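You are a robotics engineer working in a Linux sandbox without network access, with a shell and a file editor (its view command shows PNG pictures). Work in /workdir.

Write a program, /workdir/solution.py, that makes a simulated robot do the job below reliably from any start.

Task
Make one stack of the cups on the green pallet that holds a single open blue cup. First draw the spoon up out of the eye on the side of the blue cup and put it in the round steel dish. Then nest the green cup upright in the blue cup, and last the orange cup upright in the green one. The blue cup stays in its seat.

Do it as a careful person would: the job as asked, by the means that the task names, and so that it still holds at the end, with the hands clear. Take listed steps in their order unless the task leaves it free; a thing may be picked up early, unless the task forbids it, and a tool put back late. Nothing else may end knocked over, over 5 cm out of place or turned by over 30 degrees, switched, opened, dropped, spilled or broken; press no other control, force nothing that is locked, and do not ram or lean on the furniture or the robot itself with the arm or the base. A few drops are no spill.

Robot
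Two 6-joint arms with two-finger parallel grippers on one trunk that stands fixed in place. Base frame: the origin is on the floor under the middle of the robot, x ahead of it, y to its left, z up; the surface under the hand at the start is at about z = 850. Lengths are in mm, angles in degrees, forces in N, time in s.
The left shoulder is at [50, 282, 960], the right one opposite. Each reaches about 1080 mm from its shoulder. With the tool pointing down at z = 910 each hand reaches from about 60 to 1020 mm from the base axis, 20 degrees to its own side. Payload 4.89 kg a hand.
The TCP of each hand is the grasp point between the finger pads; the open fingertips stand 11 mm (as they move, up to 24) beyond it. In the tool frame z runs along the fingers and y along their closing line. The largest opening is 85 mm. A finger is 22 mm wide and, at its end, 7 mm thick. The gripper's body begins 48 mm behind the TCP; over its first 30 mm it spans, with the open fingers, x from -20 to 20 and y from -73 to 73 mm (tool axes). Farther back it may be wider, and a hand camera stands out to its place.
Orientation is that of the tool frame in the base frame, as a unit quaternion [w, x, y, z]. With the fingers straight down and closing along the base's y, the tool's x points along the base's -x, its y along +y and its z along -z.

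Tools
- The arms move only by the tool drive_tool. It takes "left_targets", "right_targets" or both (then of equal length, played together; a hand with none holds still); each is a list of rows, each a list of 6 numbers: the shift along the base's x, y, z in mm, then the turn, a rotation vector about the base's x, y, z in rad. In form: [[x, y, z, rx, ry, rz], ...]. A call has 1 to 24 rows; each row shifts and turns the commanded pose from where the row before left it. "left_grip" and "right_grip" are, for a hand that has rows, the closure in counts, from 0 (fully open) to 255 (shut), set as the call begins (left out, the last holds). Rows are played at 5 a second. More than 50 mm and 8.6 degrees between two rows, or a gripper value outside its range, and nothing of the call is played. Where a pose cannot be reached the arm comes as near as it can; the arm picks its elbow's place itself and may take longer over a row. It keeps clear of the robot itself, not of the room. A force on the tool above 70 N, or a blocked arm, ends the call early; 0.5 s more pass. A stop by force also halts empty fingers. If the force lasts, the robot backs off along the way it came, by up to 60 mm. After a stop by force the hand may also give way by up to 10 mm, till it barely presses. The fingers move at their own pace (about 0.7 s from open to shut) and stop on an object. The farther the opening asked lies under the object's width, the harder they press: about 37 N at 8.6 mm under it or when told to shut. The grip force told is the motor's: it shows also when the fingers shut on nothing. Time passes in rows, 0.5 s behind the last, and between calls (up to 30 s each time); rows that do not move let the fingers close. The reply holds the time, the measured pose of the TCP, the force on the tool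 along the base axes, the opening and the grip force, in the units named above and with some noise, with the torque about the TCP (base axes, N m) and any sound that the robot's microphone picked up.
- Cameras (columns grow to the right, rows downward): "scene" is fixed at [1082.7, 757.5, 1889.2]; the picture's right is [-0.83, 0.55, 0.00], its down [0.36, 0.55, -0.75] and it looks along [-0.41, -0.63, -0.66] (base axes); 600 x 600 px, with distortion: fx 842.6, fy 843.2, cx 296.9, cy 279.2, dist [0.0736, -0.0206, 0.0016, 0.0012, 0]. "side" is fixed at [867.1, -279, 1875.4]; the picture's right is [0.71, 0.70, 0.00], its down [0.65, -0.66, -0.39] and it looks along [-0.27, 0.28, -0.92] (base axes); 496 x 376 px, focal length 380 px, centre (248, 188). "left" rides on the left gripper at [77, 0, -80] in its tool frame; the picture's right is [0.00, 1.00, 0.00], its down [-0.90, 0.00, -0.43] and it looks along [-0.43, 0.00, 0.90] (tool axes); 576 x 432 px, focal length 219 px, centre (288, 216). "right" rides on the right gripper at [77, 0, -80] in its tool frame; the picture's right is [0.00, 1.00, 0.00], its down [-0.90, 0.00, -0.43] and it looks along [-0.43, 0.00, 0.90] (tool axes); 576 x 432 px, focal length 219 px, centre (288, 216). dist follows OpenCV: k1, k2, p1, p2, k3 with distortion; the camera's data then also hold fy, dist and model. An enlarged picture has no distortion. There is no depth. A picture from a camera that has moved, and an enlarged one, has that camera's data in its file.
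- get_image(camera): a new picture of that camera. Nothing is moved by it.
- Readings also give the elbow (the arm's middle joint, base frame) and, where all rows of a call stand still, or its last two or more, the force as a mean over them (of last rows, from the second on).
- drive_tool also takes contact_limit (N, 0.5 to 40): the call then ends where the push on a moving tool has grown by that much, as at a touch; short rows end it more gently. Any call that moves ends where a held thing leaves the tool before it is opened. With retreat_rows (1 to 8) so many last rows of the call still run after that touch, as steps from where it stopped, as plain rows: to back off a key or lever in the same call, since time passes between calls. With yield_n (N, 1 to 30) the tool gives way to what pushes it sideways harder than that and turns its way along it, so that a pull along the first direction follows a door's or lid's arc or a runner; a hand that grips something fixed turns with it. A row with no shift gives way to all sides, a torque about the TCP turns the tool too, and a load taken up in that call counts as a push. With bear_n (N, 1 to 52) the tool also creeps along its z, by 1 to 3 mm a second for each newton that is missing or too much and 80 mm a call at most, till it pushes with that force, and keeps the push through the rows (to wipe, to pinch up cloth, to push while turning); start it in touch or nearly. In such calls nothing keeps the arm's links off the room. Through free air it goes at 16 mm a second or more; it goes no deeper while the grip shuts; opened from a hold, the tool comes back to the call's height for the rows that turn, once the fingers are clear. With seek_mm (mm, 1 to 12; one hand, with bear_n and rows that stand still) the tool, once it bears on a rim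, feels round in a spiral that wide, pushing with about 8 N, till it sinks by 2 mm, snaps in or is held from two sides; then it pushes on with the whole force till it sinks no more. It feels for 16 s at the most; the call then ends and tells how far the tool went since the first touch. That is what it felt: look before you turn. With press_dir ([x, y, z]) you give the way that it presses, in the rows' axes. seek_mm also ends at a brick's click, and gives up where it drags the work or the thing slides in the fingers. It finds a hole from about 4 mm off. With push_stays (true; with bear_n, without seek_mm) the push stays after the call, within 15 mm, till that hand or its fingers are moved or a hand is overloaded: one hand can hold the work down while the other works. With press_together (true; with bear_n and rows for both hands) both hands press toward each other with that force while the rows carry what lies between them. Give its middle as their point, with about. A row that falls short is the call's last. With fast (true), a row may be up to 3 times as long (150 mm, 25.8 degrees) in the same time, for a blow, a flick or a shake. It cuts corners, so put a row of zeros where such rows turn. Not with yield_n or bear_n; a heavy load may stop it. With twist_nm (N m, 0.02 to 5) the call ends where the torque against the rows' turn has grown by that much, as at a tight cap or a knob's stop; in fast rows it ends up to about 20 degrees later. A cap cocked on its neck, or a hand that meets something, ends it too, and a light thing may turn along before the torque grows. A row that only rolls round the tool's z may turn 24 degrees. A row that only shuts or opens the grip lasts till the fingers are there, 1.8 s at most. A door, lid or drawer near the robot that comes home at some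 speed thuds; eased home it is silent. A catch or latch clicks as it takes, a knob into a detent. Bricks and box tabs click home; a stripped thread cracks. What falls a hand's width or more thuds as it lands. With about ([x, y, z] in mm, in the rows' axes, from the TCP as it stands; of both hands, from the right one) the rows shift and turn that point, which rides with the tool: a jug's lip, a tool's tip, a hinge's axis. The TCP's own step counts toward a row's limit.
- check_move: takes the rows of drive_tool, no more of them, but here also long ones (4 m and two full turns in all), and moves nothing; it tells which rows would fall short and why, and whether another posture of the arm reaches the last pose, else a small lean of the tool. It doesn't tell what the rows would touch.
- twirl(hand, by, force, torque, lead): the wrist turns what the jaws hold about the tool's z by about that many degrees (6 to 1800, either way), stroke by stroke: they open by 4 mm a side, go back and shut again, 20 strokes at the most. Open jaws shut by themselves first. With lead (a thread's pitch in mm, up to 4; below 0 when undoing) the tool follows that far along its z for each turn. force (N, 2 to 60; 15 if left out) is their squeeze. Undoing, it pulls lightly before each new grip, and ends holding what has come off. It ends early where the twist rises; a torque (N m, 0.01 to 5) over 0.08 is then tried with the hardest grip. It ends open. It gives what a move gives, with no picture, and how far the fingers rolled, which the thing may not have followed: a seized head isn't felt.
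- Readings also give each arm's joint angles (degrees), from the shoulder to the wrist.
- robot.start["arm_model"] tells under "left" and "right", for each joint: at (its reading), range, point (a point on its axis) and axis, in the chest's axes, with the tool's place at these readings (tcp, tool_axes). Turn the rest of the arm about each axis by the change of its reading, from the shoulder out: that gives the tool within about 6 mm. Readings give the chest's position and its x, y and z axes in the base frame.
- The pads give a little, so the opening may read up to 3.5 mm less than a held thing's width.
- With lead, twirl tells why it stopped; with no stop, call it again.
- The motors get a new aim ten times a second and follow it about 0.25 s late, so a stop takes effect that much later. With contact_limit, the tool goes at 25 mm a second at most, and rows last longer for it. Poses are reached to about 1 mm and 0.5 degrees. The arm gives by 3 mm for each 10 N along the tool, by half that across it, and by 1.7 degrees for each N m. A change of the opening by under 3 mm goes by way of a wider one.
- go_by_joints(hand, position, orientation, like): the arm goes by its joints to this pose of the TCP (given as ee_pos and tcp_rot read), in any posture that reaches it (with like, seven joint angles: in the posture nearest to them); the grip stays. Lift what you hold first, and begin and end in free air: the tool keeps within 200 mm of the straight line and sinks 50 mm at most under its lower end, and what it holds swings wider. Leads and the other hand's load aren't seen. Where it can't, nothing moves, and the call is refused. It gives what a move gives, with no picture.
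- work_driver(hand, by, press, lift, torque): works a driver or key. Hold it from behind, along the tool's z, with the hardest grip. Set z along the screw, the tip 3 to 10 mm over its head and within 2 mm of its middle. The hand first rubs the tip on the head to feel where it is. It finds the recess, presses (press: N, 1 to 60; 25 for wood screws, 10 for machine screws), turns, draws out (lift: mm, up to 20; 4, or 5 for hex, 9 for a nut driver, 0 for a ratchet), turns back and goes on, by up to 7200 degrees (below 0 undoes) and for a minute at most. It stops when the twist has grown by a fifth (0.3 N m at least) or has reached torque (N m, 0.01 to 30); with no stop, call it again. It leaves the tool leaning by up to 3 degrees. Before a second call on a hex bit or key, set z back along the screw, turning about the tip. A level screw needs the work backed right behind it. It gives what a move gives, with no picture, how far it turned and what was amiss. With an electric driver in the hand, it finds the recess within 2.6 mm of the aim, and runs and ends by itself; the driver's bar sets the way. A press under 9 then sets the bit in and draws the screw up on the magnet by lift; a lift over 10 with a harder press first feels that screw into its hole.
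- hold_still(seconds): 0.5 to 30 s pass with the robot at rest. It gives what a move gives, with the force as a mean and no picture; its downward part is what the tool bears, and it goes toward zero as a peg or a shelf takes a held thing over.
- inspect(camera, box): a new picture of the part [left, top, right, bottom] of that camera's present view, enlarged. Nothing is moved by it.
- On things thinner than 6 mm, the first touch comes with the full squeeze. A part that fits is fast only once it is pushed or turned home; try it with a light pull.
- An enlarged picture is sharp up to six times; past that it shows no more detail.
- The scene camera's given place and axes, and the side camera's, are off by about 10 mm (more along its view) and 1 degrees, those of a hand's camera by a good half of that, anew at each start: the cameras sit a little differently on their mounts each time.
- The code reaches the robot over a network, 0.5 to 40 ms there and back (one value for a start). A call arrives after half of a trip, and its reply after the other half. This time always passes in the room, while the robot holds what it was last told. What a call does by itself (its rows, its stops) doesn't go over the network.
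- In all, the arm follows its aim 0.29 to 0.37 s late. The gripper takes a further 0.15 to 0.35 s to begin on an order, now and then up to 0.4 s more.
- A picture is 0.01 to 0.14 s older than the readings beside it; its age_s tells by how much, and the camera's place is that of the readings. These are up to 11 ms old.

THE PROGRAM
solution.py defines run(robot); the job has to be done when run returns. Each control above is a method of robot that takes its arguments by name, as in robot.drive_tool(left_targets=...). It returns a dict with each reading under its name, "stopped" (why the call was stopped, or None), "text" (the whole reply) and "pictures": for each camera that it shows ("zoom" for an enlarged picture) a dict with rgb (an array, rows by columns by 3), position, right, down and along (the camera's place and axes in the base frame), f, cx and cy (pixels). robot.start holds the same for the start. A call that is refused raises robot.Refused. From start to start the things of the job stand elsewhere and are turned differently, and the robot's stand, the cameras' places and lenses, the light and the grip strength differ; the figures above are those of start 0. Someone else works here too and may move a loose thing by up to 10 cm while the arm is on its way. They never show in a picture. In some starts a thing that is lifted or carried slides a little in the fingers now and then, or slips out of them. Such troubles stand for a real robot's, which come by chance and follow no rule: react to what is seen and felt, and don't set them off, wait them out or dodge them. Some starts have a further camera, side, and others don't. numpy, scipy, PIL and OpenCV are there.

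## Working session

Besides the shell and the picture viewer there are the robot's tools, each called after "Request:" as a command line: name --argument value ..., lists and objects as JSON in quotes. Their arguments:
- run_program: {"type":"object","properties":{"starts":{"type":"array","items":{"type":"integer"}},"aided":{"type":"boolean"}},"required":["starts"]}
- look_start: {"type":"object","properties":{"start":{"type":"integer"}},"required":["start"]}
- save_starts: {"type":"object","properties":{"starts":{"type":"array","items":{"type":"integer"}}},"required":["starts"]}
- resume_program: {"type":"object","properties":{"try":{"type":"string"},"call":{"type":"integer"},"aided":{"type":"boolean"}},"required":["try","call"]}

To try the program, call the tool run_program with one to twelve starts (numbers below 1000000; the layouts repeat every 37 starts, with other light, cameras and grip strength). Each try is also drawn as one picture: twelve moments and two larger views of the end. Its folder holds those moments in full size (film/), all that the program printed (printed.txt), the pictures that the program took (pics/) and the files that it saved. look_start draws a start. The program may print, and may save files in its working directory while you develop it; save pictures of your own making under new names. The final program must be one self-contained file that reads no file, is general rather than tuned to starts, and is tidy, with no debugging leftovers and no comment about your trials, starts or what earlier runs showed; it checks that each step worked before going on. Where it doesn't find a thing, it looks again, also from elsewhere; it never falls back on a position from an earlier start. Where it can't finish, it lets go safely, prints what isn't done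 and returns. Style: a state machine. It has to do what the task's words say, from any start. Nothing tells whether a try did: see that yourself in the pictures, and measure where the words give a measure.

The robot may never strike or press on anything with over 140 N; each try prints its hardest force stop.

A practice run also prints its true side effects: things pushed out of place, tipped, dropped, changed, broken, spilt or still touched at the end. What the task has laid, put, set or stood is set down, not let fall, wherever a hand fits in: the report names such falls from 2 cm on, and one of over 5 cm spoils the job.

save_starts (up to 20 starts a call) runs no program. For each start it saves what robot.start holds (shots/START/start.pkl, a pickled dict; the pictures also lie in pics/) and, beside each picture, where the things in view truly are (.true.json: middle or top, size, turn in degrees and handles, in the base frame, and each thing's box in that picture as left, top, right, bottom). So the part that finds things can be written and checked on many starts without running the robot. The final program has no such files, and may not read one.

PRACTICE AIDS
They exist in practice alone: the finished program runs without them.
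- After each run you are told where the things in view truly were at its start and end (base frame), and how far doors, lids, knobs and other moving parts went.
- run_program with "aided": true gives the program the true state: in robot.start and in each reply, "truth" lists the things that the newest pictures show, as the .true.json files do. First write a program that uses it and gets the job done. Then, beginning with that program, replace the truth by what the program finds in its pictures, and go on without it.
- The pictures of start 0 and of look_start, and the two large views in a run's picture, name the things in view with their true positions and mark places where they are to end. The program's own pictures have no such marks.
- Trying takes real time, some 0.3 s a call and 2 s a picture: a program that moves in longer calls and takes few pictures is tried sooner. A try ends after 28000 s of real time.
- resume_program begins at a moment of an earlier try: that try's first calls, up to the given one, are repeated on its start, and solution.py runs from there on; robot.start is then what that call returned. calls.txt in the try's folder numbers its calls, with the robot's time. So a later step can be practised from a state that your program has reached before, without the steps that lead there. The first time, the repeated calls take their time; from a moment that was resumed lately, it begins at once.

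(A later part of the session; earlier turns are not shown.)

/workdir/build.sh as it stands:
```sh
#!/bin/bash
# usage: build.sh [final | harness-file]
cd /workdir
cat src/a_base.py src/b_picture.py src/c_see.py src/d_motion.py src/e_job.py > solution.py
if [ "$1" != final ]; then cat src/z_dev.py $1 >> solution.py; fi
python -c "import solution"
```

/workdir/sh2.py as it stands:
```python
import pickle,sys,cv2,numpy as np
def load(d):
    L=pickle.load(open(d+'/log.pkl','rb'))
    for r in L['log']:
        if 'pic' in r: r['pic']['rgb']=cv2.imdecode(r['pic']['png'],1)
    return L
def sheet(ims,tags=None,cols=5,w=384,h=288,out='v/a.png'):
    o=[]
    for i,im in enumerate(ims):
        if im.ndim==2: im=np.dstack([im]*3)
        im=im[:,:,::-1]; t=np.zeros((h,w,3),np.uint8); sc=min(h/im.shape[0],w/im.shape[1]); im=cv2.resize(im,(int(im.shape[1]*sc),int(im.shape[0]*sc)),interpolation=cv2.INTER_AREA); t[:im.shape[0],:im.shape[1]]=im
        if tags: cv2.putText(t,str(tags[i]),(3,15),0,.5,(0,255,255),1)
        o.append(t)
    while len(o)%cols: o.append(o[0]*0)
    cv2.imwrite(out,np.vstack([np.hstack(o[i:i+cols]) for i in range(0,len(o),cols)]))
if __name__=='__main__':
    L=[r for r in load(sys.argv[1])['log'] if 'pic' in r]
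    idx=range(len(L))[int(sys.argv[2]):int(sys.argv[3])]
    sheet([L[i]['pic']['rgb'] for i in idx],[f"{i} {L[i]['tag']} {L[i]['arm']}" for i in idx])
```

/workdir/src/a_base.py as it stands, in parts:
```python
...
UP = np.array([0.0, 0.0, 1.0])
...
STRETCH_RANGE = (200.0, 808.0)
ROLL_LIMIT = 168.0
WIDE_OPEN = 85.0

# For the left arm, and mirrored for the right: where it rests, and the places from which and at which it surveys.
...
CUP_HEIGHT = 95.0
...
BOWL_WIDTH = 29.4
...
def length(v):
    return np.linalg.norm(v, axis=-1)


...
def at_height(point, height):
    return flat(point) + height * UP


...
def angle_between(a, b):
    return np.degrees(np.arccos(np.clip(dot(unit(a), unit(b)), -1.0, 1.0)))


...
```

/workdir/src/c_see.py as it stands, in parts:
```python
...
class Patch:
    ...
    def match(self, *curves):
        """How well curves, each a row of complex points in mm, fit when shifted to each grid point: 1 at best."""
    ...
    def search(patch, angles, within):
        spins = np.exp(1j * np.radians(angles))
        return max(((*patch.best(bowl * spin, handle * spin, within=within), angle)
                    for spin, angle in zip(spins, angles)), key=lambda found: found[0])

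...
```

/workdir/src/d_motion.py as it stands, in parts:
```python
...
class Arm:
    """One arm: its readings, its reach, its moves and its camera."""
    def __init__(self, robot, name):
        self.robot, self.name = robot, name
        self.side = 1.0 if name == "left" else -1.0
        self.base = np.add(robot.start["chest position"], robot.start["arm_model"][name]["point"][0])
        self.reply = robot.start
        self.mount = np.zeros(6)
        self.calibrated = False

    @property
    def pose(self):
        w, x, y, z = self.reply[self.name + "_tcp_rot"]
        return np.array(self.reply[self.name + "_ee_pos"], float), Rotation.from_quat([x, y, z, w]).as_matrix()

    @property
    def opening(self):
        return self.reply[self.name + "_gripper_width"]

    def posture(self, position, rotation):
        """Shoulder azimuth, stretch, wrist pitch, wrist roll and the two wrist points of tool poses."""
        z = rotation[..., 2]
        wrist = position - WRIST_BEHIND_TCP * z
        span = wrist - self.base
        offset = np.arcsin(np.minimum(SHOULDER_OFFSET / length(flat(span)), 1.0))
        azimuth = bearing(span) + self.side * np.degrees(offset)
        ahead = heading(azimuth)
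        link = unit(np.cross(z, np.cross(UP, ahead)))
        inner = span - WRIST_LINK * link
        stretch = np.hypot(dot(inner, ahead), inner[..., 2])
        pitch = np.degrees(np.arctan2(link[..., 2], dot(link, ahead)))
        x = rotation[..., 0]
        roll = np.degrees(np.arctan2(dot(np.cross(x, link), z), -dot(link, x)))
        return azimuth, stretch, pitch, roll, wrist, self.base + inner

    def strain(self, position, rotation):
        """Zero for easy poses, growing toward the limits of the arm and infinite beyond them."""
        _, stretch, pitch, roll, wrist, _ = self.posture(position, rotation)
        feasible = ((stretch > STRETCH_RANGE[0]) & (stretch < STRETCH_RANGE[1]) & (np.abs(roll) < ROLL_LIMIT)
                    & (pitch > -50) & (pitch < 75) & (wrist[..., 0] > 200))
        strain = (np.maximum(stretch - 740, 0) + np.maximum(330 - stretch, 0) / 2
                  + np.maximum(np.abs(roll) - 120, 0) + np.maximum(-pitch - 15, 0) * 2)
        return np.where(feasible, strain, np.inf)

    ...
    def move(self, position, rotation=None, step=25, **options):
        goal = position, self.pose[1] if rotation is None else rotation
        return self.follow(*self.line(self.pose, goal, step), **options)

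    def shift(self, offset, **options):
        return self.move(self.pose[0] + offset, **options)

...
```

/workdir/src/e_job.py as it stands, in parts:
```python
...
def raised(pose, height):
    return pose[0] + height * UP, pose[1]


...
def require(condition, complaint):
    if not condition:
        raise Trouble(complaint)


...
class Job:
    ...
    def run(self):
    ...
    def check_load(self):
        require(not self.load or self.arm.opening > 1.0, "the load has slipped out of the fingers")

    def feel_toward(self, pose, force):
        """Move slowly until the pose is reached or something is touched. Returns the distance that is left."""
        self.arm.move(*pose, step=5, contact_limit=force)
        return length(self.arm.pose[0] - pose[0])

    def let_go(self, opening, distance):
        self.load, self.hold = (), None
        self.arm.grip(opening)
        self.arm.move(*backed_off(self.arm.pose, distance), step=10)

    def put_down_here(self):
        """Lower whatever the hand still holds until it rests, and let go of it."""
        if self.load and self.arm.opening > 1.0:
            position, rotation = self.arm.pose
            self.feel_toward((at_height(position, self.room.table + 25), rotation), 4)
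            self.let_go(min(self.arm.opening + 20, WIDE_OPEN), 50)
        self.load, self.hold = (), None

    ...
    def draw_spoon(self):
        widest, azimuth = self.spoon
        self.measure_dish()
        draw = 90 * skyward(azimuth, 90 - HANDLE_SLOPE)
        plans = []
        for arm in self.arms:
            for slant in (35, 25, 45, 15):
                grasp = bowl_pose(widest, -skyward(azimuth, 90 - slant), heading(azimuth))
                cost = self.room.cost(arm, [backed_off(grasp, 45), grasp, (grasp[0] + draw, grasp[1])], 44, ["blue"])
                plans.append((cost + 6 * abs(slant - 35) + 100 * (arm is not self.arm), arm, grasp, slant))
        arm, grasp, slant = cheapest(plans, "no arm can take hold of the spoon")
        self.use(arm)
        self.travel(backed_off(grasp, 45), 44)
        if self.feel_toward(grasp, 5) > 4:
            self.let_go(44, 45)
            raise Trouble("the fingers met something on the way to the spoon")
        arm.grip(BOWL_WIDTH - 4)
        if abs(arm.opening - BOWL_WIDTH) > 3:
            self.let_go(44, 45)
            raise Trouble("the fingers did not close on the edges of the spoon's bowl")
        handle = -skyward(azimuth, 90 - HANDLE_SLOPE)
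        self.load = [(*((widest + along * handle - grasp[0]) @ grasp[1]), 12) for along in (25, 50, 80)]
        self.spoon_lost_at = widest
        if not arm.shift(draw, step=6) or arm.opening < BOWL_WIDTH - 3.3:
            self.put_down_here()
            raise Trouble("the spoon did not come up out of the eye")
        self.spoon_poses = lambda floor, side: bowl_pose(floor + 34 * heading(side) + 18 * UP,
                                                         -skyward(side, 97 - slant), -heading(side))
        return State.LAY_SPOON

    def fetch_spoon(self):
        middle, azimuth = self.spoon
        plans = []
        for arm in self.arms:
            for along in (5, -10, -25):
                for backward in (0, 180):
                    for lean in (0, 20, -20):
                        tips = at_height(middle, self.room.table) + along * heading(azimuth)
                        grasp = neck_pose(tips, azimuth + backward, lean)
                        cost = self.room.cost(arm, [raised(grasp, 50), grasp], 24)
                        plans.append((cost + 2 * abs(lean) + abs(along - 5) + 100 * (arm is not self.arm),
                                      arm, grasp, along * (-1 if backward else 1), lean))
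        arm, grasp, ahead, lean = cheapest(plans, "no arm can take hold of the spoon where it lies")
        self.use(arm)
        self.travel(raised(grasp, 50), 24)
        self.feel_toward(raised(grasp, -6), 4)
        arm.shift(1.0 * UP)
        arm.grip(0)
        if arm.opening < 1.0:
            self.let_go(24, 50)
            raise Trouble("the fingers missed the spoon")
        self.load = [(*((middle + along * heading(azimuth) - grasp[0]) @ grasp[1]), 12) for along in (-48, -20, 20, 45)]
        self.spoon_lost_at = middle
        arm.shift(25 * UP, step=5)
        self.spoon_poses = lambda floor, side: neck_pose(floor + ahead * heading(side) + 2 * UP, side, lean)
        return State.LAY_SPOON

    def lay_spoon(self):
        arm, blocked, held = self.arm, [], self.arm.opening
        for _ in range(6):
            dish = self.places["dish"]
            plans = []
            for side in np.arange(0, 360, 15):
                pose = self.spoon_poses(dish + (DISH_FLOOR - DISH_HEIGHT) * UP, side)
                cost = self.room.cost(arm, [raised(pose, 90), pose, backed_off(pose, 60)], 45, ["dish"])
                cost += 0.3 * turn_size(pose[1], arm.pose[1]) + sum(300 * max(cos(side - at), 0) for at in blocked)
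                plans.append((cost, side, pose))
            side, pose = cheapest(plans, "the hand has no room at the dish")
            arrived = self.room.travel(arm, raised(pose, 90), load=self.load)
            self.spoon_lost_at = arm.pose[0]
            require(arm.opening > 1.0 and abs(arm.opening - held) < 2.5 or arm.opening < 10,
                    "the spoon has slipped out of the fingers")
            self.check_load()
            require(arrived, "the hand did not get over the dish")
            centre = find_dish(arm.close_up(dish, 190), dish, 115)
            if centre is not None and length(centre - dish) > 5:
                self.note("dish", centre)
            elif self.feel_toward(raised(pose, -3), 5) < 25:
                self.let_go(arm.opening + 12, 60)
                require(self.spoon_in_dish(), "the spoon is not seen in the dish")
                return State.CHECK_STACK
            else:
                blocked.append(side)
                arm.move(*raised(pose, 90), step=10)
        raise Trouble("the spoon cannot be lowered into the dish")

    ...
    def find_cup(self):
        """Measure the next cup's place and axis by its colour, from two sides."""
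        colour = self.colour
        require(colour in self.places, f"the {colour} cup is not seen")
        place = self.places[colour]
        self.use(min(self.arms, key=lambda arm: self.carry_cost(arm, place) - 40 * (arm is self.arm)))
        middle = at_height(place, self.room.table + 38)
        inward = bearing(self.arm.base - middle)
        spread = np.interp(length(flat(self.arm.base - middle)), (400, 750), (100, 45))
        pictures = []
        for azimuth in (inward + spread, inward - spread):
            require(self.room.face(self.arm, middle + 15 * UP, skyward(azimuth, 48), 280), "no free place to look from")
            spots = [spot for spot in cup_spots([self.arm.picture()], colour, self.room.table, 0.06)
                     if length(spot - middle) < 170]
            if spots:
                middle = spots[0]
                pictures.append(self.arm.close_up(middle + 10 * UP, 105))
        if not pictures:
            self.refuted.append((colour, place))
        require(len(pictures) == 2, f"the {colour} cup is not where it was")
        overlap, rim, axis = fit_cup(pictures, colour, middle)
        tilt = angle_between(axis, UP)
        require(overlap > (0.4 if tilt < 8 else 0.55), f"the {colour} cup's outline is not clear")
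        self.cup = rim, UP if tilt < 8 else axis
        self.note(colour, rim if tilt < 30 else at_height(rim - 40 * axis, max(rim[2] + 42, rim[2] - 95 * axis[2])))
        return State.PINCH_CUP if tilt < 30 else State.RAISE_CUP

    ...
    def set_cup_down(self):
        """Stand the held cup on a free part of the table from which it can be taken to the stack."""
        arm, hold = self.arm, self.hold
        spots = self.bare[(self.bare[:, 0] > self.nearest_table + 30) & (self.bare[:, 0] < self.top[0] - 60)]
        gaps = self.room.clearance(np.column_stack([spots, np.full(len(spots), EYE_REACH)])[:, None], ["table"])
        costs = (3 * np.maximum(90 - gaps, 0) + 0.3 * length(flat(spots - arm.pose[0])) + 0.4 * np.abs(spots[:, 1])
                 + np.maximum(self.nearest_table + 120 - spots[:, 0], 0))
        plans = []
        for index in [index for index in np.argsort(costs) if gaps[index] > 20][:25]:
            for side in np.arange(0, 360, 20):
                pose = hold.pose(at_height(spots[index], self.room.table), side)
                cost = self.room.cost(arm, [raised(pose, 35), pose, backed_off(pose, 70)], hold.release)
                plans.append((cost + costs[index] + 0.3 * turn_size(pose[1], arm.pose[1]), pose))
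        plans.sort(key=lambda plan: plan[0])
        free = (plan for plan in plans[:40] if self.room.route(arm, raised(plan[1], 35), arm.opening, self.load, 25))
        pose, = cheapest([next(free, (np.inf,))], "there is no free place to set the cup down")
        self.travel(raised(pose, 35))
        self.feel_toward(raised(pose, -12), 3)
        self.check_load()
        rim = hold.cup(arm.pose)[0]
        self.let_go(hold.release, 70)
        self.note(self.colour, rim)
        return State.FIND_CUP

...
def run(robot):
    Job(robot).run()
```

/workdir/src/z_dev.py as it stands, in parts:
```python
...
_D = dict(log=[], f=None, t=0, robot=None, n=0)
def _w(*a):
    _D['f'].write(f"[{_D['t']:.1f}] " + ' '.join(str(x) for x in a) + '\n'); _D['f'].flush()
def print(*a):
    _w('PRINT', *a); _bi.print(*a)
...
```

View /workdir/runs/011_start3/film.png

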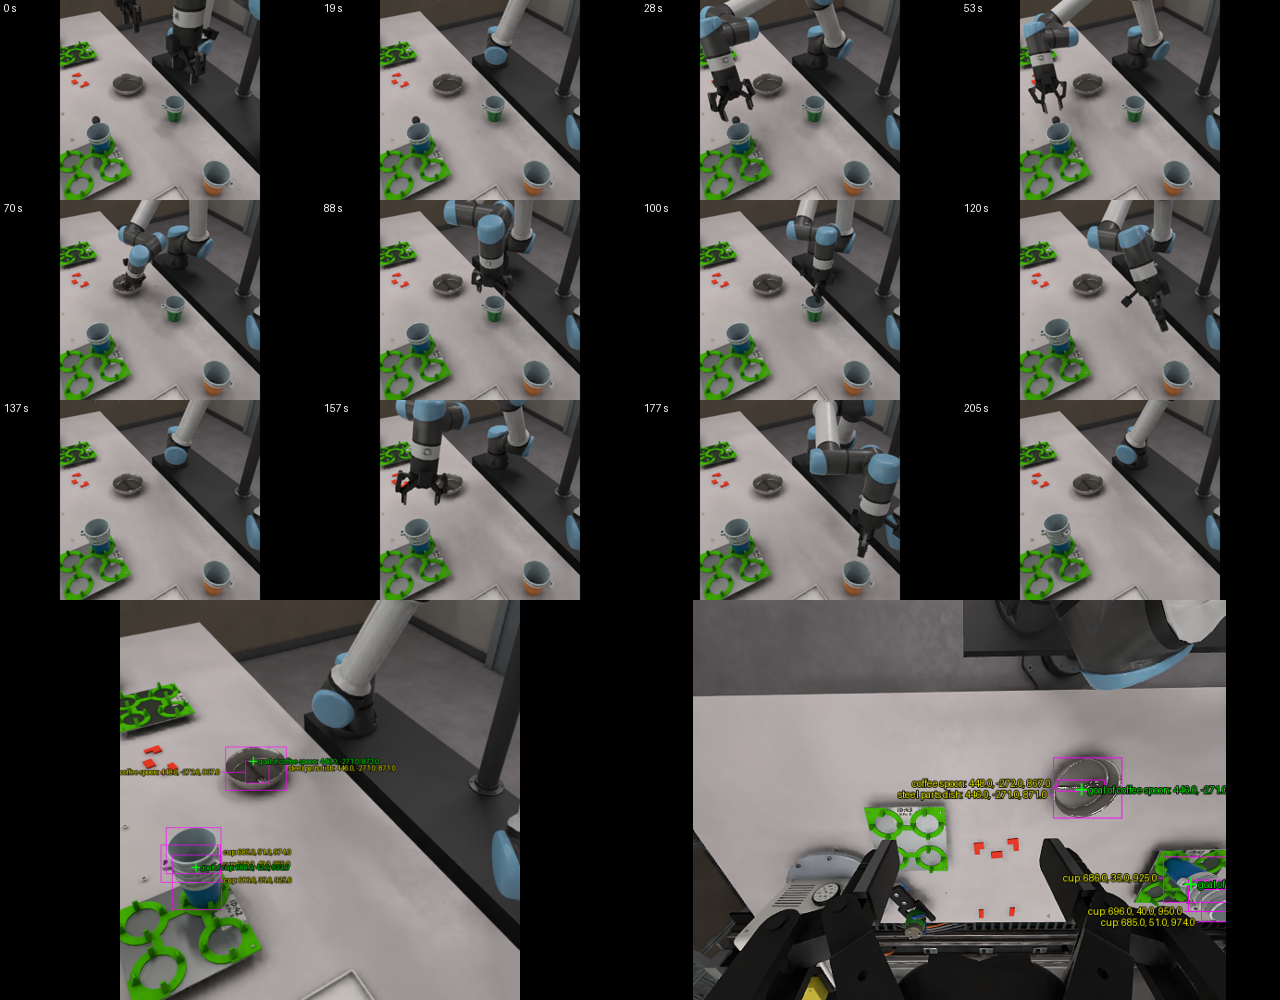

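```bash
cd /workdir && cat > ed.py <<'E'
def sub(path, old, new, count=1):
    path = path if '/' in path else {'a':'src/a_base.py','b':'src/b_picture.py','c':'src/c_see.py','d':'src/d_motion.py','e':'src/e_job.py','z':'src/z_dev.py'}[path]
    s=open(path).read()
    assert s.count(old)==count, (path, old, s.count(old))
    open(path,'w').write(s.replace(old,new))
E
python - <<'E'
from ed import sub
sub('d','''    def posture(self''','''    @property
    def gripping(self):
        """Whether the fingers press on something between them."""
        return self.opening > 1.0 and self.reply[self.name + "_grasp_force"] > 2.0

    def posture(self''')
sub('d','''        _, stretch, pitch, roll, wrist, _ = self.posture(position, rotation)
''','''        azimuth, stretch, pitch, roll, wrist, _ = self.posture(position, rotation)
        across = -self.side * azimuth
''')
sub('d','''& (wrist[..., 0] > 200))''','''& (wrist[..., 0] > 200) & (across < ACROSS_LIMIT))''')
sub('d','''np.maximum(-pitch - 15, 0) * 2)''','''np.maximum(-pitch - 15, 0) * 2 + np.maximum(across - 45, 0) * 6)''')
sub('a','''ROLL_LIMIT = 168.0
''','''ROLL_LIMIT = 168.0
ACROSS_LIMIT = 63.0
''')
sub('e','require(not self.load or self.arm.opening > 1.0,','require(not self.load or self.arm.gripping,')
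sub('e','if self.load and self.arm.opening > 1.0:','if self.load and self.arm.gripping:')
sub('e','''        self.arm.move(*pose, step=5, contact_limit=force)
        return''','''        if self.arm.move(*pose, step=5, contact_limit=force) and length(self.arm.pose[0] - pose[0]) > 1.5:
            self.arm.move(*pose, step=5, contact_limit=force)
        self.check_load()
        return''')
sub('e','''            self.feel_toward((at_height(position, self.room.table + 25), rotation), 4)
''','''            self.arm.move(at_height(position, self.room.table + 25), rotation, step=5, contact_limit=4)
''')
sub('e','''        self.feel_toward(raised(pose, -12), 3)
        self.check_load()
''','''        self.feel_toward(raised(pose, -12), 3)
''')
sub('e','''arm, blocked, held = self.arm, [], self.arm.opening''','''arm, blocked = self.arm, []''')
sub('e','''            require(arm.opening > 1.0 and abs(arm.opening - held) < 2.5 or arm.opening < 10,
                    "the spoon has slipped out of the fingers")
''','')
sub('e','''if not arm.shift(draw, step=6) or arm.opening < BOWL_WIDTH - 3.3:''','''if not arm.shift(draw, step=6) or not arm.gripping:''')
sub('e','''        if arm.opening < 1.0:
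            self.let_go(24, 50)''','''        if not arm.gripping:
            self.let_go(24, 50)''')
sub('e','''        tilt = angle_between(axis, UP)
        require(overlap > (0.4 if tilt < 8 else 0.55), f"the {colour} cup's outline is not clear")
        self.cup = rim, UP if tilt < 8 else axis
''','''        tilt = angle_between(axis, UP)
        standing = tilt < (16 if abs(rim[2] - self.room.table - CUP_HEIGHT) < 6 else 8)
        require(overlap > (0.4 if standing else 0.55), f"the {colour} cup's outline is not clear")
        self.cup = rim, UP if standing else axis
''')
E
cat > h_drop.py <<'E'

# dev harness: open the fingers once per thing at a random point of its carry
def _harness(job):
    rng = np.random.default_rng(int(abs(job.robot.start['left_ee_pos'][0] * 1000 + job.robot.start['right_ee_pos'][1] * 77 + job.robot.start['pictures']['scene']['position'][0] * 1e4)))
    todo = {k for k, p in (('spoon', 0.6), ('green', 0.8), ('orange', 0.8)) if rng.random() < p}
    inner = Arm.follow
    def follow(s, P, R, **k):
        name = 'spoon' if _D['state'] == 'lay_spoon' else job.colour if _D['state'] == 'nest_cup' else None
        if job.load and name in todo and len(P) > 6:
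            todo.discard(name)
            cut = int(rng.integers(1, len(P) - 2)); _w('FORCED DROP', name, cut, len(P))
            inner(s, P[:cut + 1], R[:cut + 1], rest=0)
            inner(s, P[cut:cut + 4], R[cut:cut + 4], opening=s.opening + 12, rest=0)
            s.move(*s.pose, opening=25 if name == 'spoon' else 0, rest=3)
            return False
        return inner(s, P, R, **k)
    Arm.follow = follow
    try: job.run()
    finally: Arm.follow = inner
E
./build.sh h_drop.py
```

```text
(no output)
```

Request:
run_program --starts '[6,8,10,11,12,13,14,15,16,17]' --aided true

```text
start 6: the program ran to its end; ended at 750 s after 405 calls; force stops 0; side effects: none; picture: runs/012_start6/film.png
truly, at the start (base frame, mm): coffee spoon middle [746.0, 43.0, 942.0], turned -24.0 degrees; steel parts dish middle [460.0, -255.0, 871.0], turned 30.0 degrees; cup middle [461.0, -36.0, 898.0], turned 111.0 degrees; cup middle [754.0, 82.0, 925.0], turned -100.0 degrees; cup middle [414.0, 182.0, 898.0], turned -172.0 degrees; L-shaped puzzle piece middle [700.0, -364.0, 853.0], turned -172.0 degrees; puzzle tile middle [737.0, -409.0, 853.0], turned -84.0 degrees
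truly, at the end (base frame, mm): coffee spoon middle [463.0, -255.0, 867.0], turned 30.0 degrees; steel parts dish middle [459.0, -256.0, 871.0], turned 31.0 degrees; cup middle [754.0, 99.0, 949.0], turned 102.0 degrees; cup middle [754.0, 82.0, 925.0], turned -100.0 degrees; cup middle [749.0, 86.0, 972.0], turned -148.0 degrees
LAY_SPOON: the load has slipped out of the fingers
FETCH_SPOON: the fingers missed the spoon
FETCH_SPOON: the fingers missed the spoon
FETCH_SPOON: the fingers missed the spoon
FETCH_SPOON: the fingers missed the spoon
FETCH_SPOON: the fingers missed the spoon
FETCH_SPOON: the fingers missed the spoon
FETCH_SPOON: the fingers missed the spoon
FETCH_SPOON: the fingers missed the spoon
NEST_CUP: the load has slipped out of the fingers
FIND_CUP: the right arm cannot get clear
Done: the spoon is in the dish and the cups are stacked.

start 8: the program ran to its end; ended at 729 s after 393 calls; force stops 0; side effects: spoon was dropped, not set down; coffee spoon was let fall 11 cm into its place; picture: runs/012_start8/film.png
truly, at the start (base frame, mm): coffee spoon middle [673.0, -6.0, 943.0], turned -97.0 degrees; steel parts dish middle [523.0, -446.0, 871.0], turned 94.0 degrees; cup middle [625.0, -187.0, 898.0], turned 126.0 degrees; cup middle [680.0, 32.0, 925.0], turned -100.0 degrees; cup middle [389.0, 173.0, 898.0], turned 36.0 degrees
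truly, at the end (base frame, mm): coffee spoon middle [589.0, -192.0, 853.0], turned 85.0 degrees; steel parts dish middle [523.0, -446.0, 871.0], turned 94.0 degrees; cup middle [691.0, 47.0, 949.0], turned 37.0 degrees; cup middle [683.0, 34.0, 925.0], turned -100.0 degrees; cup middle [389.0, 173.0, 898.0], turned 36.0 degrees
truly, parts that move: lid stopper turns from 0 (shut) to 80 (open) degrees: 0 at the start, 0 to 0 on the way, 0 at the end
LAY_SPOON: the load has slipped out of the fingers
NEST_CUP: the load has slipped out of the fingers
FIND_CUP: the orange cup is not where it was
FIND_CUP: the orange cup is not where it was
FIND_CUP: the orange cup is not where it was
FIND_CUP: the orange cup is not where it was
FIND_CUP: the orange cup is not where it was
FIND_CUP: the orange cup is not where it was
FIND_CUP: the orange cup is not where it was
FIND_CUP: the orange cup is not where it was
FIND_CUP: the orange cup is not where it was
FIND_CUP: the orange cup is not where it was
FIND_CUP: the orange cup is not where it was
FIND_CUP: the orange cup is not where it was
FIND_CUP: the orange cup is not where it was
FIND_CUP: the orange cup is not where it was
Not done: the orange cup is not nested.

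start 10: the program ran to its end; ended at 360 s after 184 calls; force stops 0; side effects: none; picture: runs/012_start10/film.png
truly, at the start (base frame, mm): coffee spoon middle [844.0, 75.0, 942.0], turned -24.0 degrees; steel parts dish middle [804.0, -42.0, 873.0], turned 7.0 degrees; cup middle [375.0, 105.0, 898.0], turned 81.0 degrees; cup middle [852.0, 114.0, 925.0], turned -100.0 degrees; cup middle [543.0, 190.0, 898.0], turned 47.0 degrees; puzzle tray middle [620.0, 370.0, 856.0], turned -88.0 degrees
truly, at the end (base frame, mm): coffee spoon middle [804.0, -42.0, 869.0], turned 119.0 degrees; steel parts dish middle [804.0, -42.0, 873.0], turned 7.0 degrees; cup middle [852.0, 129.0, 949.0], turned 99.0 degrees; cup middle [851.0, 113.0, 925.0], turned -103.0 degrees; cup middle [860.0, 126.0, 972.0], turned 37.0 degrees; lid stopper middle [529.0, 685.0, 872.0], turned to 0.0 degrees (shut 0.0, open 80.0); cup lid middle [519.0, 703.0, 860.0], turned 110.0 degrees
truly, parts that move: lid stopper turns from 0 (shut) to 80 (open) degrees: 0 at the start, 0 to 0 on the way, 0 at the end; rail carriage slides from 0 (shut) to 300 (open) mm: 0 at the start, 0 to 0 on the way, 0 at the end
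LAY_SPOON: the load has slipped out of the fingers
NEST_CUP: the hand did not get where it was sent
NEST_CUP: the load has slipped out of the fingers
Done: the spoon is in the dish and the cups are stacked.

start 11: the program ran to its end; ended at 797 s after 408 calls; force stops 1, the hardest at 403 N; side effects: cup tipped; cup tipped; cup tipped; cup was pushed out of place; pressed on table with the arm or base; picture: runs/012_start11/film.png
truly, at the start (base frame, mm): coffee spoon middle [842.0, -94.0, 943.0], turned -38.0 degrees; steel parts dish middle [626.0, -303.0, 871.0], turned -160.0 degrees; cup middle [701.0, -67.0, 898.0], turned 93.0 degrees; cup middle [849.0, -55.0, 926.0], turned -100.0 degrees; cup middle [638.0, 166.0, 898.0], turned 165.0 degrees
truly, at the end (base frame, mm): coffee spoon middle [624.0, -303.0, 867.0], turned 89.0 degrees; steel parts dish middle [626.0, -303.0, 871.0], turned -159.0 degrees; cup middle [970.0, -189.0, 882.0], turned 30.0 degrees; cup middle [942.0, -176.0, 882.0], turned -143.0 degrees; cup middle [717.0, -100.0, 898.0], turned -50.0 degrees; lid stopper middle [528.0, 685.0, 872.0], turned to 0.0 degrees (shut 0.0, open 80.0); cup lid middle [519.0, 704.0, 860.0], turned 110.0 degrees
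truly, parts that move: lid stopper turns from 0 (shut) to 80 (open) degrees: 0 at the start, 0 to 0 on the way, 0 at the end
NEST_CUP: the load has slipped out of the fingers
PINCH_CUP: the load has slipped out of the fingers
SET_CUP_DOWN: the hand did not get where it was sent
SURVEY: the right arm cannot get clear
CHECK_STACK: the top of the stack is not seen
CHECK_STACK: the top of the stack is not seen
CHECK_STACK: the top of the stack is not seen
CHECK_STACK: the top of the stack is not seen
CHECK_STACK: the top of the stack is not seen
CHECK_STACK: the top of the stack is not seen
CHECK_STACK: the top of the stack is not seen
CHECK_STACK: the top of the stack is not seen
CHECK_STACK: the top of the stack is not seen
CHECK_STACK: the top of the stack is not seen
CHECK_STACK: the top of the stack is not seen
CHECK_STACK: the top of the stack is not seen
Not done: the orange cup is not nested.

start 12: the program ran to its end; ended at 655 s after 329 calls; force stops 0; side effects: cup tipped; cup was pushed out of place; spoon is still touched; picture: runs/012_start12/film.png
truly, at the start (base frame, mm): coffee spoon middle [794.0, -104.0, 942.0], turned -24.0 degrees; steel parts dish middle [726.0, -320.0, 871.0], turned -177.0 degrees; cup middle [539.0, -124.0, 898.0], turned 76.0 degrees; cup middle [802.0, -65.0, 925.0], turned -100.0 degrees; cup middle [416.0, 181.0, 898.0], turned 32.0 degrees; L-shaped puzzle piece middle [749.0, -511.0, 853.0], turned -172.0 degrees
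truly, at the end (base frame, mm): coffee spoon middle [347.0, -509.0, 1233.0], turned 10.0 degrees; steel parts dish middle [726.0, -320.0, 871.0], turned -177.0 degrees; cup middle [539.0, -124.0, 898.0], turned 76.0 degrees; cup middle [881.0, -152.0, 903.0], turned -177.0 degrees; cup middle [416.0, 181.0, 898.0], turned 32.0 degrees
LAY_SPOON: the load has slipped out of the fingers
LAY_SPOON: the load has slipped out of the fingers
FETCH_SPOON: the fingers missed the spoon
FIND_SPOON: the rim of the blue cup is not seen
FIND_SPOON: the rim of the blue cup is not seen
FIND_SPOON: the rim of the blue cup is not seen
FIND_SPOON: the rim of the blue cup is not seen
FIND_SPOON: the rim of the blue cup is not seen
FIND_SPOON: the rim of the blue cup is not seen
FIND_SPOON: the rim of the blue cup is not seen
FIND_SPOON: the rim of the blue cup is not seen
FIND_SPOON: the rim of the blue cup is not seen
FIND_SPOON: the rim of the blue cup is not seen
FIND_SPOON: the rim of the blue cup is not seen
FIND_SPOON: the rim of the blue cup is not seen
FIND_SPOON: the rim of the blue cup is not seen
Not done: the spoon is not in the dish; the green cup is not nested; the orange cup is not nested.

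start 13: the program ran to its end; ended at 286 s after 154 calls; force stops 0; side effects: spoon was dropped, not set down; coffee spoon was let fall 13 cm into its place; picture: runs/012_start13/film.png
truly, at the start (base frame, mm): coffee spoon middle [852.0, -7.0, 942.0], turned -24.0 degrees; steel parts dish middle [438.0, -319.0, 871.0], turned 41.0 degrees; cup middle [464.0, -82.0, 898.0], turned 48.0 degrees; cup middle [860.0, 32.0, 925.0], turned -100.0 degrees; cup middle [488.0, 275.0, 898.0], turned -169.0 degrees
truly, at the end (base frame, mm): coffee spoon middle [783.0, -148.0, 854.0], turned -15.0 degrees; steel parts dish middle [438.0, -319.0, 871.0], turned 41.0 degrees; cup middle [866.0, 49.0, 951.0], turned 48.0 degrees; cup middle [859.0, 35.0, 925.0], turned -100.0 degrees; cup middle [853.0, 39.0, 974.0], turned -152.0 degrees
truly, parts that move: lid stopper turns from 0 (shut) to 80 (open) degrees: 0 at the start, 0 to 0 on the way, 0 at the end
LAY_SPOON: the load has slipped out of the fingers
NEST_CUP: the load has slipped out of the fingers
Done: the spoon is in the dish and the cups are stacked.

start 14: the program ran to its end; ended at 428 s after 239 calls; force stops 0; side effects: spoon was dropped, not set down; coffee spoon was let fall 8 cm into its place; picture: runs/012_start14/film.png
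truly, at the start (base frame, mm): coffee spoon middle [794.0, -82.0, 942.0], turned -24.0 degrees; steel parts dish middle [426.0, -337.0, 871.0], turned 38.0 degrees; cup middle [741.0, -208.0, 898.0], turned -41.0 degrees; cup middle [802.0, -43.0, 925.0], turned -100.0 degrees; cup middle [640.0, 95.0, 898.0], turned -73.0 degrees
truly, at the end (base frame, mm): coffee spoon middle [504.0, -323.0, 853.0], turned 115.0 degrees; steel parts dish middle [426.0, -337.0, 871.0], turned 38.0 degrees; cup middle [812.0, -35.0, 950.0], turned -6.0 degrees; cup middle [802.0, -42.0, 925.0], turned -103.0 degrees; cup middle [810.0, -28.0, 973.0], turned 39.0 degrees
LAY_SPOON: the load has slipped out of the fingers
The green cup is not as it was seen: looking again.
NEST_CUP: the load has slipped out of the fingers
SET_CUP_DOWN: the hand did not get where it was sent
NEST_CUP: the load has slipped out of the fingers
Done: the spoon is in the dish and the cups are stacked.

start 15: the program ran to its end; ended at 618 s after 338 calls; force stops 0; side effects: spoon was dropped, not set down; coffee spoon was let fall 12 cm into its place; picture: runs/012_start15/film.png
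truly, at the start (base frame, mm): coffee spoon middle [658.0, 43.0, 942.0], turned -24.0 degrees; steel parts dish middle [347.0, -299.0, 871.0], turned 57.0 degrees; cup middle [287.0, -52.0, 898.0], turned 57.0 degrees; cup middle [666.0, 82.0, 925.0], turned -100.0 degrees; cup middle [326.0, 151.0, 898.0], turned -17.0 degrees; cup pallet middle [724.0, 144.0, 875.0], turned -90.0 degrees
truly, at the end (base frame, mm): coffee spoon middle [519.0, -73.0, 853.0], turned 87.0 degrees; steel parts dish middle [347.0, -299.0, 871.0], turned 57.0 degrees; cup middle [287.0, -52.0, 898.0], turned 57.0 degrees; cup middle [666.0, 82.0, 925.0], turned -100.0 degrees; cup middle [326.0, 151.0, 898.0], turned -17.0 degrees
truly, parts that move: lid stopper turns from 0 (shut) to 80 (open) degrees: 0 at the start, 0 to 0 on the way, 0 at the end
LAY_SPOON: the load has slipped out of the fingers
FIND_CUP: the green cup is not where it was
FIND_CUP: the green cup is not where it was
FIND_CUP: the green cup is not where it was
FIND_CUP: the green cup is not where it was
FIND_CUP: the green cup is not where it was
FIND_CUP: the green cup is not where it was
FIND_CUP: the green cup is not where it was
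FIND_CUP: the green cup is not where it was
FIND_CUP: the green cup is not where it was
FIND_CUP: the green cup is not where it was
FIND_CUP: the green cup is not where it was
FIND_CUP: the green cup is not where it was
FIND_CUP: the green cup is not where it was
FIND_CUP: the green cup is not where it was
FIND_CUP: the green cup is not where it was
Not done: the green cup is not nested; the orange cup is not nested.

start 16: the program ran to its end; ended at 297 s after 161 calls; force stops 0; side effects: none; picture: runs/012_start16/film.png
truly, at the start (base frame, mm): coffee spoon middle [741.0, -7.0, 942.0], turned -24.0 degrees; steel parts dish middle [515.0, -302.0, 871.0], turned -143.0 degrees; cup middle [472.0, -3.0, 898.0], turned 165.0 degrees; cup middle [749.0, 32.0, 925.0], turned -100.0 degrees; cup middle [338.0, 173.0, 898.0], turned 158.0 degrees
truly, at the end (base frame, mm): coffee spoon middle [515.0, -301.0, 867.0], turned 91.0 degrees; steel parts dish middle [515.0, -302.0, 871.0], turned -143.0 degrees; cup middle [746.0, 43.0, 949.0], turned 172.0 degrees; cup middle [753.0, 33.0, 925.0], turned -98.0 degrees; cup middle [751.0, 49.0, 972.0], turned 109.0 degrees
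truly, parts that move: lid stopper turns from 0 (shut) to 80 (open) degrees: 0 at the start, 0 to 0 on the way, 0 at the end
NEST_CUP: the load has slipped out of the fingers
NEST_CUP: the load has slipped out of the fingers
Done: the spoon is in the dish and the cups are stacked.

start 17: the program ran to its end; ended at 1060 s after 531 calls; force stops 0; side effects: spoon dish was pushed out of place; spoon was dropped, not set down; coffee spoon was let fall 6 cm into its place; picture: runs/012_start17/film.png
truly, at the start (base frame, mm): coffee spoon middle [784.0, 93.0, 942.0], turned -24.0 degrees; steel parts dish middle [459.0, -274.0, 871.0], turned 13.0 degrees; cup middle [661.0, 69.0, 898.0], turned -168.0 degrees; cup middle [792.0, 132.0, 925.0], turned -100.0 degrees; cup middle [332.0, 164.0, 898.0], turned -175.0 degrees
truly, at the end (base frame, mm): coffee spoon middle [590.0, 64.0, 853.0], turned -83.0 degrees; steel parts dish middle [480.0, -220.0, 871.0], turned -51.0 degrees; cup middle [661.0, 69.0, 898.0], turned -168.0 degrees; cup middle [792.0, 132.0, 925.0], turned -100.0 degrees; cup middle [332.0, 164.0, 898.0], turned -175.0 degrees
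LAY_SPOON: the load has slipped out of the fingers
LAY_SPOON: the load has slipped out of the fingers
FETCH_SPOON: the fingers missed the spoon
FETCH_SPOON: the fingers missed the spoon
FETCH_SPOON: the fingers missed the spoon
FETCH_SPOON: the fingers missed the spoon
FETCH_SPOON: the fingers missed the spoon
FETCH_SPOON: the fingers missed the spoon
FETCH_SPOON: the fingers missed the spoon
FETCH_SPOON: the fingers missed the spoon
FETCH_SPOON: the fingers missed the spoon
FIND_SPOON: there is no free place to look from
FETCH_SPOON: the fingers missed the spoon
FIND_SPOON: there is no free place to look from
FETCH_SPOON: no arm can take hold of the spoon where it lies
FETCH_SPOON: the fingers missed the spoon
Not done: the spoon is not in the dish; the green cup is not nested; the orange cup is not nested.
```

```bash
cd /workdir && cat > lg.py <<'E'
import sys,re
# usage: lg.py run t0 t1 [keep-regex]
run,t0,t1=sys.argv[1],float(sys.argv[2]),float(sys.argv[3])
last={}
for l in open(f'runs/{run}/dbg.txt'):
    m=re.match(r'\[([\d.]+)\]',l)
    if m and not t0<=float(m[1])<=t1: continue
    if len(sys.argv)>4 and not re.search(sys.argv[4],l): continue
    if len(sys.argv)<=4 and re.search('ring_spots|note \(',l): continue
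    if 'truth' in l:
        items=re.findall(r"\('\w+', [^)]*\)",l); new=[i for i in items if i not in last]; last=set(items)|set(last)
        if not new: continue
        l=l[:l.index('[(')]+' '.join(new)
    l=re.sub(r',arr\(\d+, 2\)max[\d.]+','',l); l=re.sub(r'\.0(?=[],)])','',l); l=re.sub(r' +',' ',l).replace(', ',',')
    l=re.sub(r'stopped in row (\d+) \(\w+ hand\): ',r'STOP\1 ',l).replace('the force on the tool changed by as much as was asked; the','touch')
    print(l.rstrip()[:190])
E
python lg.py 012_start11 0 9999 'STATE|PRINT|FORCED' | head -40
```

```text
[0] STATE survey
[18.9] STATE find_spoon
[48.4] STATE draw_spoon
[64.1] STATE lay_spoon
[78.9] STATE check_stack
[82.1] STATE find_cup
[88.7] STATE pinch_cup
[104.1] STATE nest_cup
[104.1] FORCED DROP green 5 10
[109.7] PRINT NEST_CUP: the load has slipped out of the fingers
[109.7] STATE recover
[111.2] STATE survey
[130.3] STATE check_stack
[140.2] STATE find_cup
[146.5] STATE raise_cup
[158.5] STATE set_cup_down
[170.5] STATE find_cup
[178.4] STATE pinch_cup
[194.7] STATE nest_cup
[209.5] STATE check_stack
[211.4] STATE find_cup
[218.8] STATE pinch_cup
[235.1] PRINT PINCH_CUP: the load has slipped out of the fingers
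[235.1] STATE recover
[236.6] STATE survey
[254.3] STATE check_stack
[263.8] STATE find_cup
[270.8] STATE raise_cup
[281.8] STATE set_cup_down
[288] PRINT SET_CUP_DOWN: the hand did not get where it was sent
[288] STATE recover
[293.6] STATE survey
[297.9] PRINT SURVEY: the right arm cannot get clear
[297.9] STATE recover
[299.4] STATE survey
[318.1] STATE check_stack
[335.4] PRINT CHECK_STACK: the top of the stack is not seen
[335.4] STATE recover
[337.4] STATE survey
[359] STATE check_stack/workdir/lg.py:9: SyntaxWarning: invalid escape sequence '\('
  if len(sys.argv)<=4 and re.search('ring_spots|note \(',l): continue
```

```bash
cd /workdir && sed -i "s/re.search('ring_spots/re.search(r'ring_spots/" lg.py && python lg.py 012_start11 226 300; python - <<'E'
from sh2 import *
L=load('runs/012_start11')['log']
print([(i,e['tag']) for i,e in enumerate(L) if 225<float(e['tag'].split()[1])<300])
E
```

```text
[226.1] go right [609,133,1011] n 9 err [-0.7,-0.2,-0.4] post [691,8,84] w 26.3 0.1
[226.1] truth 50 ('cof',[624,-303,867],89,174) ('ste',[626,-303,871],-159,0) ('cup',[858,-43,949],39,0) ('cup',[850,-57,926],-98,0) ('cup',[638,166,898],165,0)
[226.1] find_mouth (pic50,[646.2,164.7,946]) -> (0.90,[645.6,164.5,945.5],[0,0,1])
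[227.1] go right [609,133,1010] n 2 err [0,0,-0.1] post [691,8,84] w 26.3 0.1
[227.1] find_mouth (pic51,[646.2,164.7,946]) -> (0.90,[645.6,164.5,945.5],[0,0,1])
[228.1] go right [609,133,1010] n 2 err [0,0,0] post [691,8,84] w 26.3 0.0
[231.7] go right [617,139,941] n 15 err [0.9,-0.2,1.1] post [675,8,84] w 26.3 0.0
[233.7] go right [617,139,942] n 2 err [0,0,0] post [675,8,84] w 4.1 18.6
[235.1] go right [617,139,967] n 5 err [0.1,0,-0.2] post [683,8,84] w 7.3 0.7
[235.1] PRINT PINCH_CUP: the load has slipped out of the fingers
[235.1] STATE recover
[236.6] STATE survey
[240.3] go right [437,-235,1248] n 15 err [-2.8,0.9,-1.3] post [531,20,34] w 85.2 0.1
[244] go right [462,-368,1273] n 15 err [2,0.5,1.3] post [573,-10,-107] w 85.2 0.1
[247.8] go right [340,-560,1240] n 16 err [0.6,-0.7,0.4] post [554,-0,-52] w 85.2 0.2
[250.7] go left [437,235,1248] n 11 err [0.1,-1.7,0.6] post [533,20,-33] w 85.3 0.0
[254.3] go left [462,368,1273] n 15 err [-1,0.1,-1] post [570,-10,107] w 85.3 0.1
[254.3] cup_spots ((pic52,pic53,pic54,pic55,pic56,pic57),orange) -> ([565,65,888.7],[490,15,888.7])
[254.3] STATE check_stack
[258.8] go left [340,560,1240] n 16 err [1.4,2.3,-0.7] post [554,-0,52] w 85.3 0.1
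[263.8] go right [779,-14,1117] n 21 err [1.4,2.9,-0.3] post [717,24,-99] w 85.2 0.0
[263.8] truth 58 ('cup',[550,45,880],157,82)
[263.8] find_mouth (pic58,[851.3,-48.4,973.4]) -> (1.00,[851.6,-48.5,996.9],[-0,-0.01,1])
[263.8] STATE find_cup
[266.6] go right [549,-21,1081] n 8 err [-1.5,-1.5,0.8] post [535,10,-102] w 85.2 0.1
[266.6] cup_spots ((pic59),orange) -> ([570,70,888.7])
[270.8] go right [484,138,1081] n 17 err [0.2,-0.6,0.4] post [561,30,24] w 85.2 0.0
[270.8] cup_spots ((pic61),orange) -> ([565,55,888.7])
[270.8] fit_cup ((pic60,pic62),orange) -> (0.94,[534.4,0.3,892.5],[-0.45,-0.87,0.19])
[270.8] STATE raise_cup
[274.7] go right [553,37,956] n 10 err [0.6,0.1,0.4] post [559,10,-33] w 85.2 0.0
[278.5] go right [560,50,887] n 16 err [-0.1,-1.3,-0.3] post [547,10,-33] w 85.2 0.1
[280.4] go right [560,48,887] n 2 err [-0.1,-0.1,0] post [545,10,-33] w 68.6 20.7
[281.8] go right [560,48,912] n 5 err [0.5,1,-0.1] post [553,10,-33] w 68.6 21.0
[281.8] STATE set_cup_down
[288] go right [667,4,926] n 24 err [-9.4,1.6,-1.1] post [625,4,-96] w 68.6 21.1
[288] PRINT SET_CUP_DOWN: the hand did not get where it was sent
[288] STATE recover
[289] go right [657,5,876] n 11 err [0,0,44.3] post [625,4,-96] w 68.6 20.7
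[291.1] go right [657,5,920] n 2 err [1,0,-6.7] post [622,5,-93] w 80.8 0.0
[292.3] go right [626,37,935] n 7 err [141.8,20.3,39.7] post [758,60,-87] w 63.5 0.0 STOP2 the force on the tool passed its limit at 403 N (the readin
[293.6] STATE survey
[294.2] go right [437,-235,1248] n 35 err [416.2,267.4,-295.1] post [812,41,-54] w 83.1 0.0 STOP1 the arm was blocked (hand on something outside); the comman
[295] go right [462,-368,1273] n 19 err [393.6,402,-322.3] post [813,40,-52] w 85.2 0.0
[297.9] go right [340,-560,1240] n 25 err [423.9,489.8,-238.5] post [689,-2,3] w 85.4 0.1
[297.9] PRINT SURVEY: the right arm cannot get clear
[297.9] STATE recover
[299.4] STATE survey
[(50, 'pinch_cup 226'), (51, 'pinch_cup 227'), (52, 'survey 240'), (53, 'survey 244'), (54, 'survey 251'), (55, 'survey 254'), (56, 'survey 254'), (57, 'survey 254'), (58, 'check_stack 264'), (59, 'find_cup 267'), (60, 'find_cup 267'), (61, 'find_cup 271'), (62, 'find_cup 271')]
```

```bash
cd /workdir && python lg.py 012_start12 60 250 | grep -v "cup_spots\|\[437,\|\[462,\|\[340,"
```

```text
[60.9] go right [792,-115,982] n 2 err [-0.1,0,-0.2] post [648,9,-74] w 44.3 0.1
[62.8] go right [792,-115,982] n 2 err [0,0,0] post [648,9,-74] w 29.1 10.3
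[66.7] go right [789,-131,1070] n 16 err [0.2,-1,-0] post [675,8,-76] w 29.1 10.2
[66.7] STATE lay_spoon
[66.7] FORCED DROP spoon 3 12
[68.5] go right [770,-178,1045] n 4 err [1.7,-0.5,2.7] post [689,3,-79] w 29.1 9.5
[70] go right [752,-223,1017] n 4 err [-1.4,0.2,-0.6] post [679,-1,-80] w 41.7 0.0 THUD
[71.7] go right [750,-223,1016] n 2 err [0,0,0] post [679,-1,-80] w 25.2 0.1
[71.7] PRINT LAY_SPOON: the load has slipped out of the fingers
[71.7] STATE recover
[73.2] STATE survey
[91.9] STATE find_spoon
[100.9] go right [758,-263,1079] n 16 err [0.2,2.6,-0.6] post [732,-6,-55] w 84.8 0.2
[100.9] truth 20 ('cof',[803,-134,868],36,166) ('ste',[726,-320,871],-177,0) ('cup',[539,-124,898],76,0) ('cup',[803,-64,925],-98,0) ('cup',[416,181,898],32,0)
[100.9] find_dish (pic20,[727.3,-316.3,891.6]) -> [725.8,-319.3,891.6]
[100.9] find_lying_spoon (pic20,[725.8,-319.3,867.6]) -> (0.19,[692.2,-320.9,867.6],279)
[104.8] go right [798,15,1088] n 13 err [-0,-0.3,1.3] post [727,25,-100] w 84.8 0.0
[104.8] find_mouth (pic21,[802.8,-57,972.3]) -> (1.00,[804.3,-56.6,972.6],[0,0,1])
[104.8] eye_fit (pic21,[804.3,-56.6,972.3]) -> arr(240,)max0.72
[104.8] bowl_fit (pic21,arr(240,3)max975.29) -> arr(240,)max0.25
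[108.5] go right [773,-134,1068] n 13 err [-0.2,-1.5,-0.4] post [630,10,-98] w 84.8 0.0
[108.5] bowl_fit (pic22,arr(1330,3)max984.09) -> arr(1330,)max-0.06
[111.7] go right [734,-163,1121] n 11 err [-0.1,0.3,0.5] post [732,0,-91] w 84.8 0.1
[111.7] find_lying_spoon (pic23,[750.1,-222.8,853.6]) -> (0.65,[806.9,-129.2,853.6],38)
[118.1] go right [839,-178,993] n 21 err [0,0.9,-1.5] post [739,1,32] w 84.8 0.1
[118.1] find_lying_spoon (pic24,[806.9,-129.2,853.6]) -> (0.69,[809.3,-130,853.6],35)
[118.1] STATE fetch_spoon
[122.8] go right [782,-149,925] n 14 err [-0.1,-1.9,0.5] post [604,18,-26] w 24.1 0.1
[126] go right [782,-149,869] n 13 err [0.4,1.4,6.9] post [595,18,-26] w 24.1 0.1 STOP13 touch
[127] go right [783,-148,877] n 2 err [-0.1,0,-0.2] post [595,18,-26] w 24.1 0.1
[129.1] go right [782,-148,877] n 2 err [0,0,0.1] post [594,18,-26] w 7.5 28.8
[130.9] go right [782,-148,902] n 6 err [-0.3,0,0.1] post [600,18,-26] w 7.5 28.7
[130.9] STATE lay_spoon
[132.5] go right [697,-336,981] n 11 err [86.8,187.4,53] post [644,18,-26] w 0.0 22.0 STOP6 the held thing left the tool; the commanded pose is now the
[132.5] PRINT LAY_SPOON: the load has slipped out of the fingers
[132.5] STATE recover
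[134.1] STATE survey
[151.8] STATE find_spoon
[160.9] go right [758,-263,1079] n 16 err [-0.8,-1.7,-1.9] post [732,-6,-55] w 85.0 0.0
[160.9] truth 31 ('cof',[724,-225,1071],71,87)
[160.9] find_dish (pic31,[727.3,-316.3,891.6]) -> [725.8,-319.3,891.6]
[160.9] find_lying_spoon (pic31,[725.8,-319.3,867.6]) -> (0.21,[695.4,-321.7,867.6],277)
[164.8] go right [800,15,1088] n 13 err [-1,2.5,0.4] post [727,25,-100] w 85.0 0.2
[164.8] truth 32 ('cof',[754,9,1063],126,110)
[164.8] find_mouth (pic32,[804.3,-56.6,972.3]) -> (1.00,[804.2,-56.8,972.5],[0,0,1])
[164.8] eye_fit (pic32,[804.2,-56.8,972.3]) -> arr(240,)max0.48
[164.8] bowl_fit (pic32,arr(240,3)max975.29) -> arr(240,)max0.23
[168.4] go right [773,-135,1068] n 13 err [1.6,-1.5,0.3] post [632,10,-98] w 85.0 0.0
[168.4] truth 33 ('cof',[725,-124,1064],116,112)
[168.4] bowl_fit (pic33,arr(1330,3)max984.09) -> arr(1330,)max-0.06
[172.2] go right [740,-105,1121] n 14 err [-1.1,0.3,-0.2] post [736,5,-118] w 85.0 0.0
[172.2] find_lying_spoon (pic34,[784,-148.5,853.6]) -> (0.49,[760.8,-50.1,853.6],286)
[175.8] go right [652,-53,974] n 7 err [0.5,-1.4,-2.2] post [626,3,-98] w 85.0 0.1
[175.8] truth 35 ('cof',[602,-63,964],130,90)
[175.8] find_lying_spoon (pic35,[760.8,-50.1,853.6]) -> (0.55,[757.6,-41.3,853.6],271)
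[175.8] STATE fetch_spoon
[184.7] go right [757,-8,925] n 32 err [-0.2,1.6,3.1] post [774,-9,117] w 23.4 0.1
[186.1] go right [757,-8,869] n 13 err [0.4,0.9,48.4] post [771,-9,117] w 23.4 0.1 STOP4 touch
[187.1] go right [757,-7,919] n 2 err [0,0.2,-0.2] post [772,-9,117] w 23.4 0.0
[189.2] go right [757,-7,919] n 2 err [0.4,0,0.1] post [772,-9,117] w 0.0 23.4
[191.1] go right [758,-7,919] n 2 err [-0.1,-0.1,-0.1] post [772,-9,117] w 24.0 0.1
[193.1] go right [757,10,966] n 7 err [1.2,-0.6,-1.8] post [795,-9,118] w 24.0 0.0
[193.1] PRINT FETCH_SPOON: the fingers missed the spoon
[193.1] STATE recover
[194.6] STATE survey
[213.5] STATE find_spoon
[222.3] go right [758,-259,1079] n 16 err [1.3,-0.6,-0.7] post [736,-6,-54] w 85.0 0.1
[222.3] truth 41 ('cof',[722,-223,1070],76,82) ('cup',[881,-152,903],-177,100)
[222.3] find_dish (pic41,[727.3,-312.3,891.6]) -> [725.8,-319.8,891.6]
[222.3] find_lying_spoon (pic41,[725.8,-319.8,867.6]) -> (0.21,[701,-327,867.6],284)
[226.2] go right [800,15,1088] n 13 err [-2,-1.1,1.7] post [725,25,-100] w 85.0 0.1
[226.2] truth 42 ('cof',[755,0,1062],112,106)
[226.2] find_mouth (pic42,[804.2,-56.8,972.3]) -> (0.41,[790.2,-51.9,960.9],[0,0,1])
[226.2] PRINT FIND_SPOON: the rim of the blue cup is not seen
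[226.2] STATE recover
[227.9] STATE survey
[248.6] STATE find_spoon
```

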